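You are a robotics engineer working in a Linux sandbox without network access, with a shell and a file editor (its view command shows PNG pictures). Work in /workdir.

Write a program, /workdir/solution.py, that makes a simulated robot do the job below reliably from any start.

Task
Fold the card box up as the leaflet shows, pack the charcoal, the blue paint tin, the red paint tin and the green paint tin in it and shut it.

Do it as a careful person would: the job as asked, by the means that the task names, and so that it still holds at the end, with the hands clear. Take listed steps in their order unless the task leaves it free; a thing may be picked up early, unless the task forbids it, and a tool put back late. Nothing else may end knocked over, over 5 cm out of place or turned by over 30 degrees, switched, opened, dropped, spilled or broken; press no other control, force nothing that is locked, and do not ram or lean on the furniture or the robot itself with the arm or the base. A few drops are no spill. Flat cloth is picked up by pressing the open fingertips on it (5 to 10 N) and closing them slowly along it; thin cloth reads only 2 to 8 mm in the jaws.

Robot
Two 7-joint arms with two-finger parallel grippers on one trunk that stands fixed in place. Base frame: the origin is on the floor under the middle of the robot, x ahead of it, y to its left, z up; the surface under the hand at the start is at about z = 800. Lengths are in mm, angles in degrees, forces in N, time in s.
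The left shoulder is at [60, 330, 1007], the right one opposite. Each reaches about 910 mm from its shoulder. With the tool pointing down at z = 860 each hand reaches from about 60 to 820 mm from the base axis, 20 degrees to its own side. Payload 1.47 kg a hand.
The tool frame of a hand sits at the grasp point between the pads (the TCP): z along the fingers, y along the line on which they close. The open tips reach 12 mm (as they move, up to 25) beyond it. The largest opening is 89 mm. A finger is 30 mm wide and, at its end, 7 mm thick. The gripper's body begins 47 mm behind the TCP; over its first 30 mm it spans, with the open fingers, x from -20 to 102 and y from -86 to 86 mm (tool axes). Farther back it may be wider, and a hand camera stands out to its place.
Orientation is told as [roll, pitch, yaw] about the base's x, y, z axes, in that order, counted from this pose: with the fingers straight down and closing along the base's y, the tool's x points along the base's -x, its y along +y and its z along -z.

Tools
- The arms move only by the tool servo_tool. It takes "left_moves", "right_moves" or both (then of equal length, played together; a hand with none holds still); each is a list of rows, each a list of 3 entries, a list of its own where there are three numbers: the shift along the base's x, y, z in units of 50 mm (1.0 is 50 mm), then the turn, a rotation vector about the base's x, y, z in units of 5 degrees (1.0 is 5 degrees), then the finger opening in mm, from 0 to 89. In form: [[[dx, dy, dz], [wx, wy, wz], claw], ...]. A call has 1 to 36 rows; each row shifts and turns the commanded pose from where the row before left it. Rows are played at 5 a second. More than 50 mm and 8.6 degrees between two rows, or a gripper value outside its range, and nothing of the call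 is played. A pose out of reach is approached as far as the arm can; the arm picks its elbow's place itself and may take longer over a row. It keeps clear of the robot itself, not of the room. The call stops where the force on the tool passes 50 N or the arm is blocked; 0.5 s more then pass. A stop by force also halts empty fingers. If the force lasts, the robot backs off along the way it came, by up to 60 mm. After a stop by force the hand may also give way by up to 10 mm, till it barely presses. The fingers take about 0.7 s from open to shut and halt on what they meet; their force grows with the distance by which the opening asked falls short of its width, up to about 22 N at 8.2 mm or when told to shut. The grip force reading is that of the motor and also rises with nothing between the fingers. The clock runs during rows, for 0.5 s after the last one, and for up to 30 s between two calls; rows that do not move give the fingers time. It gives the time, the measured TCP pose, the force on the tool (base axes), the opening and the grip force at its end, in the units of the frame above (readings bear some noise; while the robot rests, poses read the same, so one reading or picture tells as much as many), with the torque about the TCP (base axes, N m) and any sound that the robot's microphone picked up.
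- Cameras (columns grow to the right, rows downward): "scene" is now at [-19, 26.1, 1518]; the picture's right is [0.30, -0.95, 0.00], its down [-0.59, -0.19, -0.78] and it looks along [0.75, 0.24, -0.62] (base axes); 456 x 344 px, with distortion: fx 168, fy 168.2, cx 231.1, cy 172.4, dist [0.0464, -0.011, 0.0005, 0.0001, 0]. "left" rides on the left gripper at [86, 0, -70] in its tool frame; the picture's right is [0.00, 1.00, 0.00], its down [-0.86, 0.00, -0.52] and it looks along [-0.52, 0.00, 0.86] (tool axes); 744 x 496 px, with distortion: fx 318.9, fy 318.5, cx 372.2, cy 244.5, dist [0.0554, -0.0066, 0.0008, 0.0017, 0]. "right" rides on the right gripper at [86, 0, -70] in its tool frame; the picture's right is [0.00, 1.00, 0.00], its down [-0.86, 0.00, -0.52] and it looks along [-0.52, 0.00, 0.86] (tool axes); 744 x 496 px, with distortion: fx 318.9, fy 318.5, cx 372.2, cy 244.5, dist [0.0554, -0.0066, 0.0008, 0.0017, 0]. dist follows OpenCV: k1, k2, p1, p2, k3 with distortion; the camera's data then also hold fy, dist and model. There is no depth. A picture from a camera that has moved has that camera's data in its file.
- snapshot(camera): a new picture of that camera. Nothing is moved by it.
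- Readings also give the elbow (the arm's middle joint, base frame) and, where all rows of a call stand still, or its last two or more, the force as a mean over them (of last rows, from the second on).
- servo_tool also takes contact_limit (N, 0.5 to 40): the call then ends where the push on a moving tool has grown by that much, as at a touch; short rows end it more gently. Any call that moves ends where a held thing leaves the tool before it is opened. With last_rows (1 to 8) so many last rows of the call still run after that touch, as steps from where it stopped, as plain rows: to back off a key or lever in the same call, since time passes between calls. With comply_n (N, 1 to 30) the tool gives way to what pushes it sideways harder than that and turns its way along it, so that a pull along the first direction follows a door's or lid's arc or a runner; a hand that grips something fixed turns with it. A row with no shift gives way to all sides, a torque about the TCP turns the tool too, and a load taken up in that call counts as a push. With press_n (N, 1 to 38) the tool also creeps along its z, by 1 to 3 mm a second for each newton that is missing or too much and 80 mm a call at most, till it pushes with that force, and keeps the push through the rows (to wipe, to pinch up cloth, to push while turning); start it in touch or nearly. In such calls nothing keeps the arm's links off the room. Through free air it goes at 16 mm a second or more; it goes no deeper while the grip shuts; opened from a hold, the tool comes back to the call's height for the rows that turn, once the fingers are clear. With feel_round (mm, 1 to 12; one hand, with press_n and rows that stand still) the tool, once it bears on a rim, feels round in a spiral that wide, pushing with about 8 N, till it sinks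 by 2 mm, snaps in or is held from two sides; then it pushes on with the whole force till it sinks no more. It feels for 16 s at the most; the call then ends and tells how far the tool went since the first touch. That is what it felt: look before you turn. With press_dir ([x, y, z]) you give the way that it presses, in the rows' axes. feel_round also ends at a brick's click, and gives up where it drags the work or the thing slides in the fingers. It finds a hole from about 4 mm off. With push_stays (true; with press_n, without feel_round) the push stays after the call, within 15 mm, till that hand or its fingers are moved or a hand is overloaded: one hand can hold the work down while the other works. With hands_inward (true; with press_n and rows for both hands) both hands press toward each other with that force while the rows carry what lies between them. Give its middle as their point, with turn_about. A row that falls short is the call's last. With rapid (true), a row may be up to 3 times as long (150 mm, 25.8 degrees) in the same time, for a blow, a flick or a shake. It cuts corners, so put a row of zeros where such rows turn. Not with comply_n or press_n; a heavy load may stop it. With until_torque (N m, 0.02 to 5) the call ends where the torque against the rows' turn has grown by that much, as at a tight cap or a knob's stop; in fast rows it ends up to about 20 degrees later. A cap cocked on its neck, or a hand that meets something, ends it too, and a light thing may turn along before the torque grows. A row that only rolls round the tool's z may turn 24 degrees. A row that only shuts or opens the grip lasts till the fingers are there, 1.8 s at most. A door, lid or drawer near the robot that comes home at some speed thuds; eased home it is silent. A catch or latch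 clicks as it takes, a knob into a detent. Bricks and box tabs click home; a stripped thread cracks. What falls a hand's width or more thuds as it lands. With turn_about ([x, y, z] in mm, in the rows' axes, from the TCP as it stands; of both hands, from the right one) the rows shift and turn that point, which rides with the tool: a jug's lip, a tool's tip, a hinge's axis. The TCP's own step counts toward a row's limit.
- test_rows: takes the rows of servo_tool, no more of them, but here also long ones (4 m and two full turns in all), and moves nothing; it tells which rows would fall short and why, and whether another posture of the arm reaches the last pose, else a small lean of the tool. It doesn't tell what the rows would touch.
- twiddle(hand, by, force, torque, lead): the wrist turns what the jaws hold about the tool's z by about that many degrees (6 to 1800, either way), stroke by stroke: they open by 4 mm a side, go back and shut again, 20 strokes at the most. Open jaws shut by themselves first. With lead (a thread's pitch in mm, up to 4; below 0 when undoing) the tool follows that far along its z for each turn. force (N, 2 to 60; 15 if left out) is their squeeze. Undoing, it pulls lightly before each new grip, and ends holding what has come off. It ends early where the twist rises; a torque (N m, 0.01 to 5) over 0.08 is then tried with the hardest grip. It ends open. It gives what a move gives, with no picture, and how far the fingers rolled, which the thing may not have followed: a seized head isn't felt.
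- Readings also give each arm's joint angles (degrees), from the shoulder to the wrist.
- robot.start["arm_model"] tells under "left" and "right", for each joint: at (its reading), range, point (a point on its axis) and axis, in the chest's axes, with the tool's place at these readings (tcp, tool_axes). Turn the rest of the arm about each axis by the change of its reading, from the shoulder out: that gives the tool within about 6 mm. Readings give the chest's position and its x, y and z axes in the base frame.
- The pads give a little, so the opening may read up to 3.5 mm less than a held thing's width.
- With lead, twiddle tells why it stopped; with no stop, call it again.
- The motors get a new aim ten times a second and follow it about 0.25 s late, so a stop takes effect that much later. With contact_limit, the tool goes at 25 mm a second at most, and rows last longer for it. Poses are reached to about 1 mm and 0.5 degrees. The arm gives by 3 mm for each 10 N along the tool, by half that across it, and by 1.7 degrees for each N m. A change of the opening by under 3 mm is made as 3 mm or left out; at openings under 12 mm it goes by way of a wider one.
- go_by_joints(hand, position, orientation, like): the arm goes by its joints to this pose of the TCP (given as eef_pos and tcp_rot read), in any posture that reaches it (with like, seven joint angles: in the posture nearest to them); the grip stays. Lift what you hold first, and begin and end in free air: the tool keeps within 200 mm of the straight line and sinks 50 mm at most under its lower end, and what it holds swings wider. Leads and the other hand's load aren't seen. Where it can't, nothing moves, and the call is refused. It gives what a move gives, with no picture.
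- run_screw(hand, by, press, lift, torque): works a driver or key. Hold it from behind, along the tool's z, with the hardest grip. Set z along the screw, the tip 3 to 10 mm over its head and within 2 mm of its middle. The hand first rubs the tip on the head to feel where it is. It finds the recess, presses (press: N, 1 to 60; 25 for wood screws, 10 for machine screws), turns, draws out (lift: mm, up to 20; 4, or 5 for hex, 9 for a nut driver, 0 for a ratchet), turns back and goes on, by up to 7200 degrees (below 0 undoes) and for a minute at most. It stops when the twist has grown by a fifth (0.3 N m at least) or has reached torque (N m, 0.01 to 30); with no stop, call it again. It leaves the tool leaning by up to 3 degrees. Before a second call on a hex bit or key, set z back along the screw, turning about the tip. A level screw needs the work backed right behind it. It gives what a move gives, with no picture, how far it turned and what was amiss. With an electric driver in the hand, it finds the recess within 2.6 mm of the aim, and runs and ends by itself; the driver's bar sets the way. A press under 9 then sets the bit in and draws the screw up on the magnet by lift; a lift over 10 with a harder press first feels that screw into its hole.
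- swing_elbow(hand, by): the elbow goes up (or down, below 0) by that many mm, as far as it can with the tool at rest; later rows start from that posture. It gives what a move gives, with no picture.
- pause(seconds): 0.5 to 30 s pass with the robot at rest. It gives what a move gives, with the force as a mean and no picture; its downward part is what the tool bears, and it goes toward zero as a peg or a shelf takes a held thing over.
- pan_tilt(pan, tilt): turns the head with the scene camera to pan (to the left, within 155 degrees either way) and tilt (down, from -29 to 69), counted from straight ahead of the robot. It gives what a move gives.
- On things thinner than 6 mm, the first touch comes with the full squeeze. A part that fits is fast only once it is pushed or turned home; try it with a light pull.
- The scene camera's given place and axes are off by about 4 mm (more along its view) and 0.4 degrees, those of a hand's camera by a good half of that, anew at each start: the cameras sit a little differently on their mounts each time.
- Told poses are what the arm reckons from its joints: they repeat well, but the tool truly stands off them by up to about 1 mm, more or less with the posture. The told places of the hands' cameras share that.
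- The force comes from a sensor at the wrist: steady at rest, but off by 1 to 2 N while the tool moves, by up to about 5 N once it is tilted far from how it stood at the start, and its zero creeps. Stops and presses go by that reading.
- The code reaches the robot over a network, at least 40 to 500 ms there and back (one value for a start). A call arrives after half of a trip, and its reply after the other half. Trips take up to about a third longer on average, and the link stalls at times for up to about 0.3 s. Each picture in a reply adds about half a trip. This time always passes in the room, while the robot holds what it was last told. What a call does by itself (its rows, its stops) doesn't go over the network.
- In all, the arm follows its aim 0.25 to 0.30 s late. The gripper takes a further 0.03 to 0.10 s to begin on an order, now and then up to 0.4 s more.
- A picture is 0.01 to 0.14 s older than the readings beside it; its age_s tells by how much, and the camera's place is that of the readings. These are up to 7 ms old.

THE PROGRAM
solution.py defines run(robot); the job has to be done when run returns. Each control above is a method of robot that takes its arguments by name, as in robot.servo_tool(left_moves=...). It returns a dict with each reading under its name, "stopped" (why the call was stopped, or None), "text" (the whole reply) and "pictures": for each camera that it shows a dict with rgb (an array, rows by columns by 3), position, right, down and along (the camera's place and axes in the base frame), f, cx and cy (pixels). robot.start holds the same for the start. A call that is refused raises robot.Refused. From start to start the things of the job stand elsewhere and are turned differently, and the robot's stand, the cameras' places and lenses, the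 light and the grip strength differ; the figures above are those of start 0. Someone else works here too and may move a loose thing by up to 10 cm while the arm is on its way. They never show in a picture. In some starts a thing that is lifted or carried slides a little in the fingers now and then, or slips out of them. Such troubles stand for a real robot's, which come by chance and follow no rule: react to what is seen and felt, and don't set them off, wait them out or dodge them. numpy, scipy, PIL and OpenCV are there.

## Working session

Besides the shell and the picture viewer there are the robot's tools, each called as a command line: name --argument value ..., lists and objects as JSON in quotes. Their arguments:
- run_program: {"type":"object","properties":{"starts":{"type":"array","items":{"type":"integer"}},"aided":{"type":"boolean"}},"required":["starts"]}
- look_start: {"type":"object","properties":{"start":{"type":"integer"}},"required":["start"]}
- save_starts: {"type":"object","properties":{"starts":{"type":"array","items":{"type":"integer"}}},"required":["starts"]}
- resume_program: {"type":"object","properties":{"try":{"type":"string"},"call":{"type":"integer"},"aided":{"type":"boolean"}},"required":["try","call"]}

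Start 0 reads:
time_s: 0.0
left_eef_pos: [390.3, 248.3, 1070.7]
left_tcp_rot: [0.0, 0.0, 0.0]
left_ft_force: [0.0, 0.0, 0.0]
left_torque: [0.0, 0.0, 0.0]
left_grip_width: 88.9
left_gripper_force: 0.1
left_joint angles: [52.1, -31.9, -28.6, 125.1, -14.7, 83.7, -151.1]
left_elbow: [9.0, 437.1, 1280.0]
right_eef_pos: [413.8, -517.8, 1033.5]
right_tcp_rot: [0.0, 0.0, 0.0]
right_ft_force: [0.0, 0.0, 0.0]
right_torque: [0.0, 0.0, 0.0]
right_grip_width: 88.9
right_gripper_force: 0.0
right_joint angles: [-75.4, -20.8, 40.7, 121.3, 13.9, 75.2, 139.8]
right_elbow: [75.9, -256.9, 1295.1]
chest position: [0.1, 0.0, 1007.1]
chest axes: [[1.0, 0.0, 0.0], [0.0, 1.0, 0.0], [0.0, 0.0, 1.0]]
head pan, tilt: [17.5, 38.4]
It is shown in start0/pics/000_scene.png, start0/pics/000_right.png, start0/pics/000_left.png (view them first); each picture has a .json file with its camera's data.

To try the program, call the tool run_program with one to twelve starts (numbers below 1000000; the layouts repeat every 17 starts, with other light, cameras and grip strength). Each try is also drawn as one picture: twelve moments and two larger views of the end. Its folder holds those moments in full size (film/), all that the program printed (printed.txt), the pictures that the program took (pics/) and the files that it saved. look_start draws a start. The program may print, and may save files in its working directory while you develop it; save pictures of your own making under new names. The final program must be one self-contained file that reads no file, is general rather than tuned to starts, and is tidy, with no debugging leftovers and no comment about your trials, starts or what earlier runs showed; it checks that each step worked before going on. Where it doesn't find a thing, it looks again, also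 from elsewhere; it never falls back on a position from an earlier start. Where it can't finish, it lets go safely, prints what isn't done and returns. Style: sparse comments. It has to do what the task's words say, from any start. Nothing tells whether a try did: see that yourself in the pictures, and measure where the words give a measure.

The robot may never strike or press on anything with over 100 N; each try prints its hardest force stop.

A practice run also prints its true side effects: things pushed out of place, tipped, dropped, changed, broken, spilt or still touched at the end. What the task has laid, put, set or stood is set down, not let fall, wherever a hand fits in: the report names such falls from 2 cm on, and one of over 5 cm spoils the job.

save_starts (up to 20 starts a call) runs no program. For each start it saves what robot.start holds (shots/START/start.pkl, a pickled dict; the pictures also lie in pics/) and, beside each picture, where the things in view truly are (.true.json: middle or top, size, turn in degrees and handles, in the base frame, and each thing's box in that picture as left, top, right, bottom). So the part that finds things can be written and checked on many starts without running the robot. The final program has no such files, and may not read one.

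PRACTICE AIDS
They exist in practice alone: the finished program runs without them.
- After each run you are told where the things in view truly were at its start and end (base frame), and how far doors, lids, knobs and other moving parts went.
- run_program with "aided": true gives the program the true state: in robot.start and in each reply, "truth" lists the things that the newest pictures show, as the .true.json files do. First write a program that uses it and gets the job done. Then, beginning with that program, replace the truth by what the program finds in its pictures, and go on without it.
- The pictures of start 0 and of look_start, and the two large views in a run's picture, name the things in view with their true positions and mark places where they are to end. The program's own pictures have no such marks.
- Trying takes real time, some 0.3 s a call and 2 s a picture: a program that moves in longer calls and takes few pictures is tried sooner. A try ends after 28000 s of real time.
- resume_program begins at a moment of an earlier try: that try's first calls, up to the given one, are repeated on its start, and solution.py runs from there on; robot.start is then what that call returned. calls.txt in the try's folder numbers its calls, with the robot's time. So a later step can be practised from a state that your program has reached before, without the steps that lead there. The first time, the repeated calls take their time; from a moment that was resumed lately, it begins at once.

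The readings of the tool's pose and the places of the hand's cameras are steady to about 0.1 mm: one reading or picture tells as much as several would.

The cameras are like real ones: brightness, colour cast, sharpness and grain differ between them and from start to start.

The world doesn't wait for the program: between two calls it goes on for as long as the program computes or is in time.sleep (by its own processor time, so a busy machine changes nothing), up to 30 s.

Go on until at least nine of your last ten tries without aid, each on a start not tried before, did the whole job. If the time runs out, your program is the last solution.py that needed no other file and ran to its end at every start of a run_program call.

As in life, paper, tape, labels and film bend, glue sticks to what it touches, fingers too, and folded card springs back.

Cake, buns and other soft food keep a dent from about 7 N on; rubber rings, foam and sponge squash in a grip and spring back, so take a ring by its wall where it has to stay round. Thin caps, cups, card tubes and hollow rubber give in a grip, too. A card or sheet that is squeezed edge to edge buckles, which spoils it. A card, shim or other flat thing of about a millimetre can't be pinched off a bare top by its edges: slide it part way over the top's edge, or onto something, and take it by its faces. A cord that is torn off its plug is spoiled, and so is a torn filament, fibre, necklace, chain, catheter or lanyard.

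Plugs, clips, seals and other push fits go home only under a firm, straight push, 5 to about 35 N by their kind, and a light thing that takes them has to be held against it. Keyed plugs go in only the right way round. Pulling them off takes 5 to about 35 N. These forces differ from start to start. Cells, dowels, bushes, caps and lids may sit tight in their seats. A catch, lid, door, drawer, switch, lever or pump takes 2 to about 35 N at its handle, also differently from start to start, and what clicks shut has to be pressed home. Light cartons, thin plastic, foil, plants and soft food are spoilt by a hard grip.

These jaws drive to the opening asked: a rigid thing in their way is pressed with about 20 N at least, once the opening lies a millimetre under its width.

```bash
cd /workdir; ls -laR . | head -50; cat start0/pics/*.json; nproc; free -g; python3 -c "import cv2, scipy, numpy; print(cv2.__version__, scipy.__version__, numpy.__version__)"; python3 --version
```

```text
.:
total 16
drwxr-xr-x  4 agent agent 4096 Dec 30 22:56 .
drwxr-xr-x 22 root  root  4096 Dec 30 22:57 ..
drwxr-xr-x  2 agent agent 4096 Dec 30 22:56 pics
drwxr-xr-x  3 agent agent 4096 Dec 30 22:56 start0

./pics:
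total 8
drwxr-xr-x 2 agent agent 4096 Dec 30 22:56 .
drwxr-xr-x 4 agent agent 4096 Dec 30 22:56 ..

./start0:
total 12
drwxr-xr-x 3 agent agent 4096 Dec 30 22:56 .
drwxr-xr-x 4 agent agent 4096 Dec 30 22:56 ..
drwxr-xr-x 2 agent agent 4096 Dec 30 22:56 pics

./start0/pics:
total 1264
drwxr-xr-x 2 agent agent   4096 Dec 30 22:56 .
drwxr-xr-x 3 agent agent   4096 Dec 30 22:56 ..
-rw-r--r-- 1 agent agent    273 Jan  1  1970 000_left.json
-rw-r--r-- 1 agent agent 506662 Jan  1  1970 000_left.png
-rw-r--r-- 1 agent agent    274 Jan  1  1970 000_right.json
-rw-r--r-- 1 agent agent 479861 Jan  1  1970 000_right.png
-rw-r--r-- 1 agent agent    271 Jan  1  1970 000_scene.json
-rw-r--r-- 1 agent agent 281312 Jan  1  1970 000_scene.png
{"position": [304.8, 249.0, 1140.5], "right": [-0.0009, 1.0, -0.0013], "down": [0.8551, 0.0015, 0.5184], "along": [0.5184, -0.0006, -0.8551], "f": 318.9, "cx": 372.2, "cy": 244.5, "fy": 318.5, "dist": [0.0554, -0.0066, 0.0008, 0.0017, 0], "model": "radial", "age_s": 0.021}{"position": [328.4, -517.9, 1104.0], "right": [-0.0003, 1.0, -0.0006], "down": [0.8554, 0.0006, 0.5179], "along": [0.5179, -0.0003, -0.8554], "f": 318.9, "cx": 372.2, "cy": 244.5, "fy": 318.5, "dist": [0.0554, -0.0066, 0.0008, 0.0017, 0], "model": "radial", "age_s": 0.031}{"position": [-19.0, 26.1, 1518.0], "right": [0.3002, -0.9539, 0.0], "down": [-0.5919, -0.1863, -0.7842], "along": [0.748, 0.2354, -0.6205], "f": 168.0, "cx": 231.1, "cy": 172.4, "fy": 168.2, "dist": [0.0464, -0.011, 0.0005, 0.0001, 0], "model": "radial", "age_s": 0.029}2
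               total        used        free      shared  buff/cache   available
Mem:               3           0           3           0           0           3
Swap:              0           0           0
4.12.0 1.16.1 2.3.5
Python 3.13.15
```

View /workdir/start0/pics/000_scene.png

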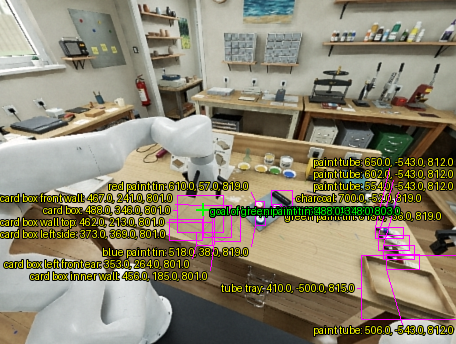

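View /workdir/start0/pics/000_left.png

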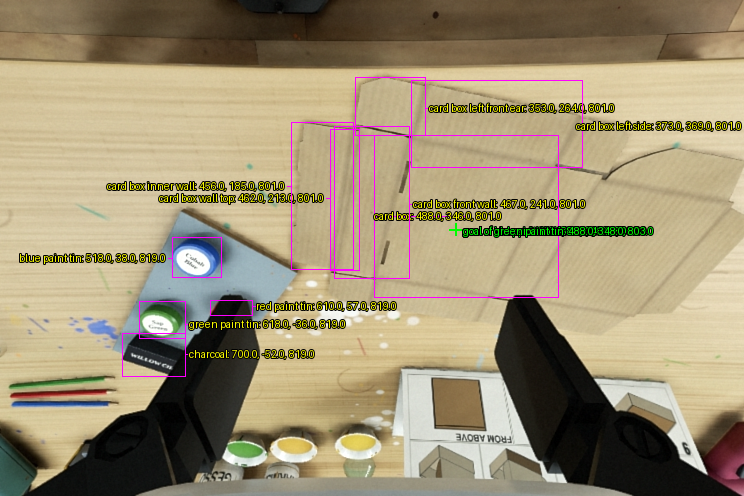

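View /workdir/start0/pics/000_right.png

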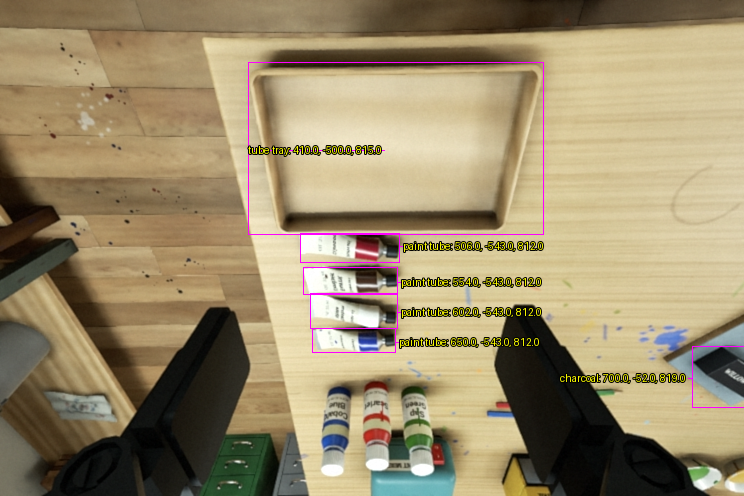

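save_starts --starts '[0,1,2,3,4,5,6,7,8,9,10,11,12,13,14,15,16]'

```text
shots/0: start.pkl, pics/000_scene.true.json, pics/000_right.true.json, pics/000_left.true.json
shots/1: start.pkl, pics/000_scene.true.json, pics/000_right.true.json, pics/000_left.true.json
shots/2: start.pkl, pics/000_scene.true.json, pics/000_right.true.json, pics/000_left.true.json
shots/3: start.pkl, pics/000_scene.true.json, pics/000_right.true.json, pics/000_left.true.json
shots/4: start.pkl, pics/000_scene.true.json, pics/000_right.true.json, pics/000_left.true.json
shots/5: start.pkl, pics/000_scene.true.json, pics/000_right.true.json, pics/000_left.true.json
shots/6: start.pkl, pics/000_scene.true.json, pics/000_right.true.json, pics/000_left.true.json
shots/7: start.pkl, pics/000_scene.true.json, pics/000_right.true.json, pics/000_left.true.json
shots/8: start.pkl, pics/000_scene.true.json, pics/000_right.true.json, pics/000_left.true.json
shots/9: start.pkl, pics/000_scene.true.json, pics/000_right.true.json, pics/000_left.true.json
shots/10: start.pkl, pics/000_scene.true.json, pics/000_right.true.json, pics/000_left.true.json
shots/11: start.pkl, pics/000_scene.true.json, pics/000_right.true.json, pics/000_left.true.json
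shots/12: start.pkl, pics/000_scene.true.json, pics/000_right.true.json, pics/000_left.true.json
shots/13: start.pkl, pics/000_scene.true.json, pics/000_right.true.json, pics/000_left.true.json
shots/14: start.pkl, pics/000_scene.true.json, pics/000_right.true.json, pics/000_left.true.json
shots/15: start.pkl, pics/000_scene.true.json, pics/000_right.true.json, pics/000_left.true.json
shots/16: start.pkl, pics/000_scene.true.json, pics/000_right.true.json, pics/000_left.true.json
```

```bash
cd /workdir; ls -R shots/0; cat shots/0/pics/000_left.true.json; echo; cat shots/0/pics/000_scene.true.json; python3 -c "
import pickle
d=pickle.load(open('shots/0/start.pkl','rb'))
for k,v in d.items():
    if k=='pictures':
        for c,p in v.items(): print(c,{kk:(vv if kk!='rgb' else vv.shape) for kk,vv in p.items()})
    else: print(k,v)
"
```

```text
shots/0:
pics
start.pkl

shots/0/pics:
000_left.json
000_left.png
000_left.true.json
000_right.json
000_right.png
000_right.true.json
000_scene.json
000_scene.png
000_scene.true.json
{"time_s": 0.0, "things": [{"name": "card box", "centre": [488.0, 346.0, 801.0], "size": [183.0, 163.0, 3.0], "yaw": -11.0, "tilt": 0, "foot_top_z": [800.0, 803.0], "box": [374, 135, 558, 297]}, {"name": "charcoal", "centre": [700.0, -52.0, 819.0], "size": [110.0, 36.0, 20.0], "yaw": 57.0, "tilt": 0, "foot_top_z": [809.0, 829.0], "box": [122, 333, 185, 376]}, {"name": "card box inside", "top": [488.0, 348.0, 803.0], "size": [156.0, 126.0], "yaw": -11.0}, {"name": "blue paint tin", "centre": [518.0, 38.0, 819.0], "size": [48.0, 48.0, 21.0], "yaw": 44.0, "tilt": 0, "foot_top_z": [809.0, 830.0], "box": [172, 237, 221, 277]}, {"name": "red paint tin", "centre": [610.0, 57.0, 819.0], "size": [48.0, 48.0, 21.0], "yaw": 59.0, "tilt": 0, "foot_top_z": [809.0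, 830.0], "box": [210, 300, 252, 315]}, {"name": "green paint tin", "centre": [618.0, -36.0, 819.0], "size": [48.0, 48.0, 21.0], "yaw": 74.0, "tilt": 0, "foot_top_z": [809.0, 830.0], "box": [139, 301, 185, 338]}, {"name": "tube tray", "centre": [410.0, -500.0, 815.0], "size": [220.0, 140.0, 30.0], "yaw": 90.0, "tilt": 0, "foot_top_z": [800.0, 830.0]}, {"name": "paint tube", "centre": [506.0, -543.0, 812.0], "size": [106.0, 38.0, 25.0], "yaw": 84.0, "tilt": 0, "foot_top_z": [800.0, 825.0]}, {"name": "paint tube", "centre": [554.0, -543.0, 812.0], "size": [106.0, 38.0, 25.0], "yaw": 95.0, "tilt": 0, "foot_top_z": [800.0, 825.0]}, {"name": "card box left front ear", "centre": [353.0, 264.0, 801.0], "handles": [[358.0, 239.0, 801.0]], "moves": "turns", "axis": [-0.98, 0.19, 0.0], "pivot": [357.0, 292.0, 801.0], "now": -0.0, "shut_open": [90.0, 0.0], "box": [355, 77, 425, 135]}, {"name": "card box front wall", "centre": [467.0, 241.0, 801.0], "moves": "turns", "axis": [-0.98, 0.19, 0.0], "pivot": [472.0, 266.0, 801.0], "now": -0.0, "shut_open": [90.0, 0.0], "box": [334, 126, 409, 278]}, {"name": "card box wall top", "centre": [462.0, 213.0, 801.0], "moves": "turns", "axis": [-0.98, 0.19, 0.0], "pivot": [463.0, 216.0, 801.0], "now": -0.0, "shut_open": [90.0, 0.0], "box": [330, 129, 359, 270]}, {"name": "card box inner wall", "centre": [456.0, 185.0, 801.0], "handles": [[453.0, 168.0, 801.0]], "moves": "turns", "axis": [-0.98, 0.19, 0.0], "pivot": [461.0, 210.0, 801.0], "now": -0.0, "shut_open": [90.0, 0.0], "box": [291, 122, 353, 269]}, {"name": "paint tube", "centre": [602.0, -543.0, 812.0], "size": [106.0, 38.0, 25.0], "yaw": 84.0, "tilt": 0, "foot_top_z": [800.0, 825.0]}, {"name": "card box left side", "centre": [373.0, 369.0, 801.0], "moves": "turns", "axis": [0.19, 0.98,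 0.0], "pivot": [398.0, 364.0, 801.0], "now": 0.0, "shut_open": [90.0, 0.0], "box": [411, 80, 582, 167]}, {"name": "paint tube", "centre": [650.0, -543.0, 812.0], "size": [106.0, 38.0, 25.0], "yaw": 96.0, "tilt": 0, "foot_top_z": [800.0, 825.0]}]}
{"time_s": 0.0, "things": [{"name": "card box", "centre": [488.0, 346.0, 801.0], "size": [183.0, 163.0, 3.0], "yaw": -11.0, "tilt": 0, "foot_top_z": [800.0, 803.0], "box": [177, 195, 223, 232]}, {"name": "charcoal", "centre": [700.0, -52.0, 819.0], "size": [110.0, 36.0, 20.0], "yaw": 57.0, "tilt": 0, "foot_top_z": [809.0, 829.0], "box": [271, 190, 292, 206]}, {"name": "card box inside", "top": [488.0, 348.0, 803.0], "size": [156.0, 126.0], "yaw": -11.0}, {"name": "blue paint tin", "centre": [518.0, 38.0, 819.0], "size": [48.0, 48.0, 21.0], "yaw": 44.0, "tilt": 0, "foot_top_z": [809.0, 830.0], "box": [255, 215, 265, 225]}, {"name": "red paint tin", "centre": [610.0, 57.0, 819.0], "size": [48.0, 48.0, 21.0], "yaw": 59.0, "tilt": 0, "foot_top_z": [809.0, 830.0], "box": [255, 201, 264, 210]}, {"name": "green paint tin", "centre": [618.0, -36.0, 819.0], "size": [48.0, 48.0, 21.0], "yaw": 74.0, "tilt": 0, "foot_top_z": [809.0, 830.0], "box": [272, 204, 281, 213]}, {"name": "tube tray", "centre": [410.0, -500.0, 815.0], "size": [220.0, 140.0, 30.0], "yaw": 90.0, "tilt": 0, "foot_top_z": [800.0, 830.0], "box": [361, 255, 456, 319]}, {"name": "paint tube", "centre": [506.0, -543.0, 812.0], "size": [106.0, 38.0, 25.0], "yaw": 84.0, "tilt": 0, "foot_top_z": [800.0, 825.0], "box": [386, 254, 419, 269]}, {"name": "paint tube", "centre": [554.0, -543.0, 812.0], "size": [106.0, 38.0, 25.0], "yaw": 95.0, "tilt": 0, "foot_top_z": [800.0, 825.0], "box": [383, 245, 414, 259]}, {"name": "card box left front ear", "centre": [353.0, 264.0, 801.0], "handles":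 [[358.0, 239.0, 801.0]], "moves": "turns", "axis": [-0.98, 0.19, 0.0], "pivot": [357.0, 292.0, 801.0], "now": -0.0, "shut_open": [90.0, 0.0], "box": [196, 232, 212, 245]}, {"name": "card box front wall", "centre": [467.0, 241.0, 801.0], "moves": "turns", "axis": [-0.98, 0.19, 0.0], "pivot": [472.0, 266.0, 801.0], "now": -0.0, "shut_open": [90.0, 0.0], "box": [203, 205, 231, 237]}, {"name": "card box wall top", "centre": [462.0, 213.0, 801.0], "moves": "turns", "axis": [-0.98, 0.19, 0.0], "pivot": [463.0, 216.0, 801.0], "now": -0.0, "shut_open": [90.0, 0.0], "box": [212, 209, 231, 237]}, {"name": "card box inner wall", "centre": [456.0, 185.0, 801.0], "handles": [[453.0, 168.0, 801.0]], "moves": "turns", "axis": [-0.98, 0.19, 0.0], "pivot": [461.0, 210.0, 801.0], "now": -0.0, "shut_open": [90.0, 0.0], "box": [214, 210, 240, 241]}, {"name": "paint tube", "centre": [602.0, -543.0, 812.0], "size": [106.0, 38.0, 25.0], "yaw": 84.0, "tilt": 0, "foot_top_z": [800.0, 825.0], "box": [378, 235, 409, 250]}, {"name": "card box left side", "centre": [373.0, 369.0, 801.0], "moves": "turns", "axis": [0.19, 0.98, 0.0], "pivot": [398.0, 364.0, 801.0], "now": 0.0, "shut_open": [90.0, 0.0], "box": [169, 219, 202, 240]}, {"name": "paint tube", "centre": [650.0, -543.0, 812.0], "size": [106.0, 38.0, 25.0], "yaw": 96.0, "tilt": 0, "foot_top_z": [800.0, 825.0], "box": [375, 227, 403, 238]}]}stopped None
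text time_s: 0.0
left_eef_pos: [390.3, 248.3, 1070.7]
left_tcp_rot: [0.0, 0.0, 0.0]
left_ft_force: [0.0, 0.0, 0.0]
left_torque: [0.0, 0.0, 0.0]
left_grip_width: 88.9
left_gripper_force: 0.1
left_joint angles: [52.1, -31.9, -28.6, 125.1, -14.7, 83.7, -151.1]
left_elbow: [9.0, 437.1, 1280.0]
right_eef_pos: [413.8, -517.8, 1033.5]
right_tcp_rot: [0.0, 0.0, 0.0]
right_ft_force: [0.0, 0.0, 0.0]
right_torque: [0.0, 0.0, 0.0]
right_grip_width: 88.9
right_gripper_force: 0.0
right_joint angles: [-75.4, -20.8, 40.7, 121.3, 13.9, 75.2, 139.8]
right_elbow: [75.9, -256.9, 1295.1]
chest position: [0.1, 0.0, 1007.1]
chest axes: [[1.0, 0.0, 0.0], [0.0, 1.0, 0.0], [0.0, 0.0, 1.0]]
head pan, tilt: [17.5, 38.4]
time_s 0.0
left_eef_pos [390.3, 248.3, 1070.7]
left_tcp_rot [0.0, 0.0, 0.0]
left_ft_force [0.0, 0.0, 0.0]
left_torque [0.0, 0.0, 0.0]
left_grip_width 88.9
left_gripper_force 0.1
left_joint angles [52.1, -31.9, -28.6, 125.1, -14.7, 83.7, -151.1]
left_elbow [9.0, 437.1, 1280.0]
right_eef_pos [413.8, -517.8, 1033.5]
right_tcp_rot [0.0, 0.0, 0.0]
right_ft_force [0.0, 0.0, 0.0]
right_torque [0.0, 0.0, 0.0]
right_grip_width 88.9
right_gripper_force 0.0
right_joint angles [-75.4, -20.8, 40.7, 121.3, 13.9, 75.2, 139.8]
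right_elbow [75.9, -256.9, 1295.1]
chest position [0.1, 0.0, 1007.1]
chest axes [[1.0, 0.0, 0.0], [0.0, 1.0, 0.0], [0.0, 0.0, 1.0]]
head pan, tilt [17.5, 38.4]
scene {'position': array([ -19. ,   26.1, 1518. ]), 'right': array([ 0.3002, -0.9539,  0.    ]), 'down': array([-0.5919, -0.1863, -0.7842]), 'along': array([ 0.748 ,  0.2354, -0.6205]), 'f': 168.0, 'cx': 231.1, 'cy': 172.4, 'fy': 168.2, 'dist': array([ 0.0464, -0.011 ,  0.0005,  0.0001,  0.    ]), 'model': 'radial', 'age_s': 0.029, 'rgb': (344, 456, 3)}
right {'position': array([ 328.4, -517.9, 1104. ]), 'right': array([-3.e-04,  1.e+00, -6.e-04]), 'down': array([8.554e-01, 6.000e-04, 5.179e-01]), 'along': array([ 5.179e-01, -3.000e-04, -8.554e-01]), 'f': 318.9, 'cx': 372.2, 'cy': 244.5, 'fy': 318.5, 'dist': array([ 0.0554, -0.0066,  0.0008,  0.0017,  0.    ]), 'model': 'radial', 'age_s': 0.031, 'rgb': (496, 744, 3)}
left {'position': array([ 304.8,  249. , 1140.5]), 'right': array([-9.0e-04,  1.0e+00, -1.3e-03]), 'down': array([0.8551, 0.0015, 0.5184]), 'along': array([ 5.184e-01, -6.000e-04, -8.551e-01]), 'f': 318.9, 'cx': 372.2, 'cy': 244.5, 'fy': 318.5, 'dist': array([ 0.0554, -0.0066,  0.0008,  0.0017,  0.    ]), 'model': 'radial', 'age_s': 0.021, 'rgb': (496, 744, 3)}
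arm_model {'left': {'at': [52.09, -31.85, -28.58, 125.08, -14.69, 83.69, -151.07], 'range': [[-175.0, 175.0], [-116.0, 118.0], [-175.0, 175.0], [-3.0, 181.0], [-175.0, 175.0], [-95.0, 178.0], [-175.0, 175.0]], 'point': [[60.0, 330.0, 0.0], [60.0, 330.0, 0.0], [-35.0, 452.0, 248.9], [8.9, 436.5, 273.2], [323.6, 285.3, 310.4], [323.6, 285.3, 310.4], [390.2, 248.5, 213.5]], 'axis': [[0.0, 0.0, -1.0], [0.7889, 0.6145, 0.0], [0.3243, -0.4163, -0.8494], [0.4431, 0.8602, -0.2525], [-0.8703, 0.4803, 0.109], [0.4831, 0.8756, -0.0003], [-0.0008, 0.0008, 1.0]], 'slides': [False, False, False, False, False, False, False], 'tcp': [390.3, 248.4, 63.7], 'tool_axes': [[-1.0, -0.0008, -0.0008], [-0.0008, 1.0, -0.0008], [0.0008, -0.0008, -1.0]]}, 'right': {'at': [-75.39, -20.81, 40.68, 121.29, 13.85, 75.2, 139.79], 'range': [[-175.0, 175.0], [-116.0, 118.0], [-175.0, 175.0], [-3.0, 181.0], [-175.0, 175.0], [-95.0, 178.0], [-175.0, 175.0]], 'point': [[60.0, -330.0, 0.0], [60.0, -330.0, 0.0], [33.8, -229.3, 273.9], [76.3, -256.7, 288.0], [355.8, -468.7, 273.4], [355.8, -468.7, 273.4], [413.8, -517.8, 176.4]], 'axis': [[0.0, 0.0, 1.0], [0.9677, 0.2522, 0.0], [-0.0896, 0.3437, 0.9348], [0.5802, 0.7809, -0.2315], [0.7383, -0.6243, -0.2552], [0.6456, 0.7636, 0.0], [0.0002, -0.0002, -1.0]], 'slides': [False, False, False, False, False, False, False], 'tcp': [413.9, -517.8, 26.6], 'tool_axes': [[-1.0, 0.0, -0.0002], [0.0, 1.0, -0.0002], [0.0002, -0.0002, -1.0]]}}
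```

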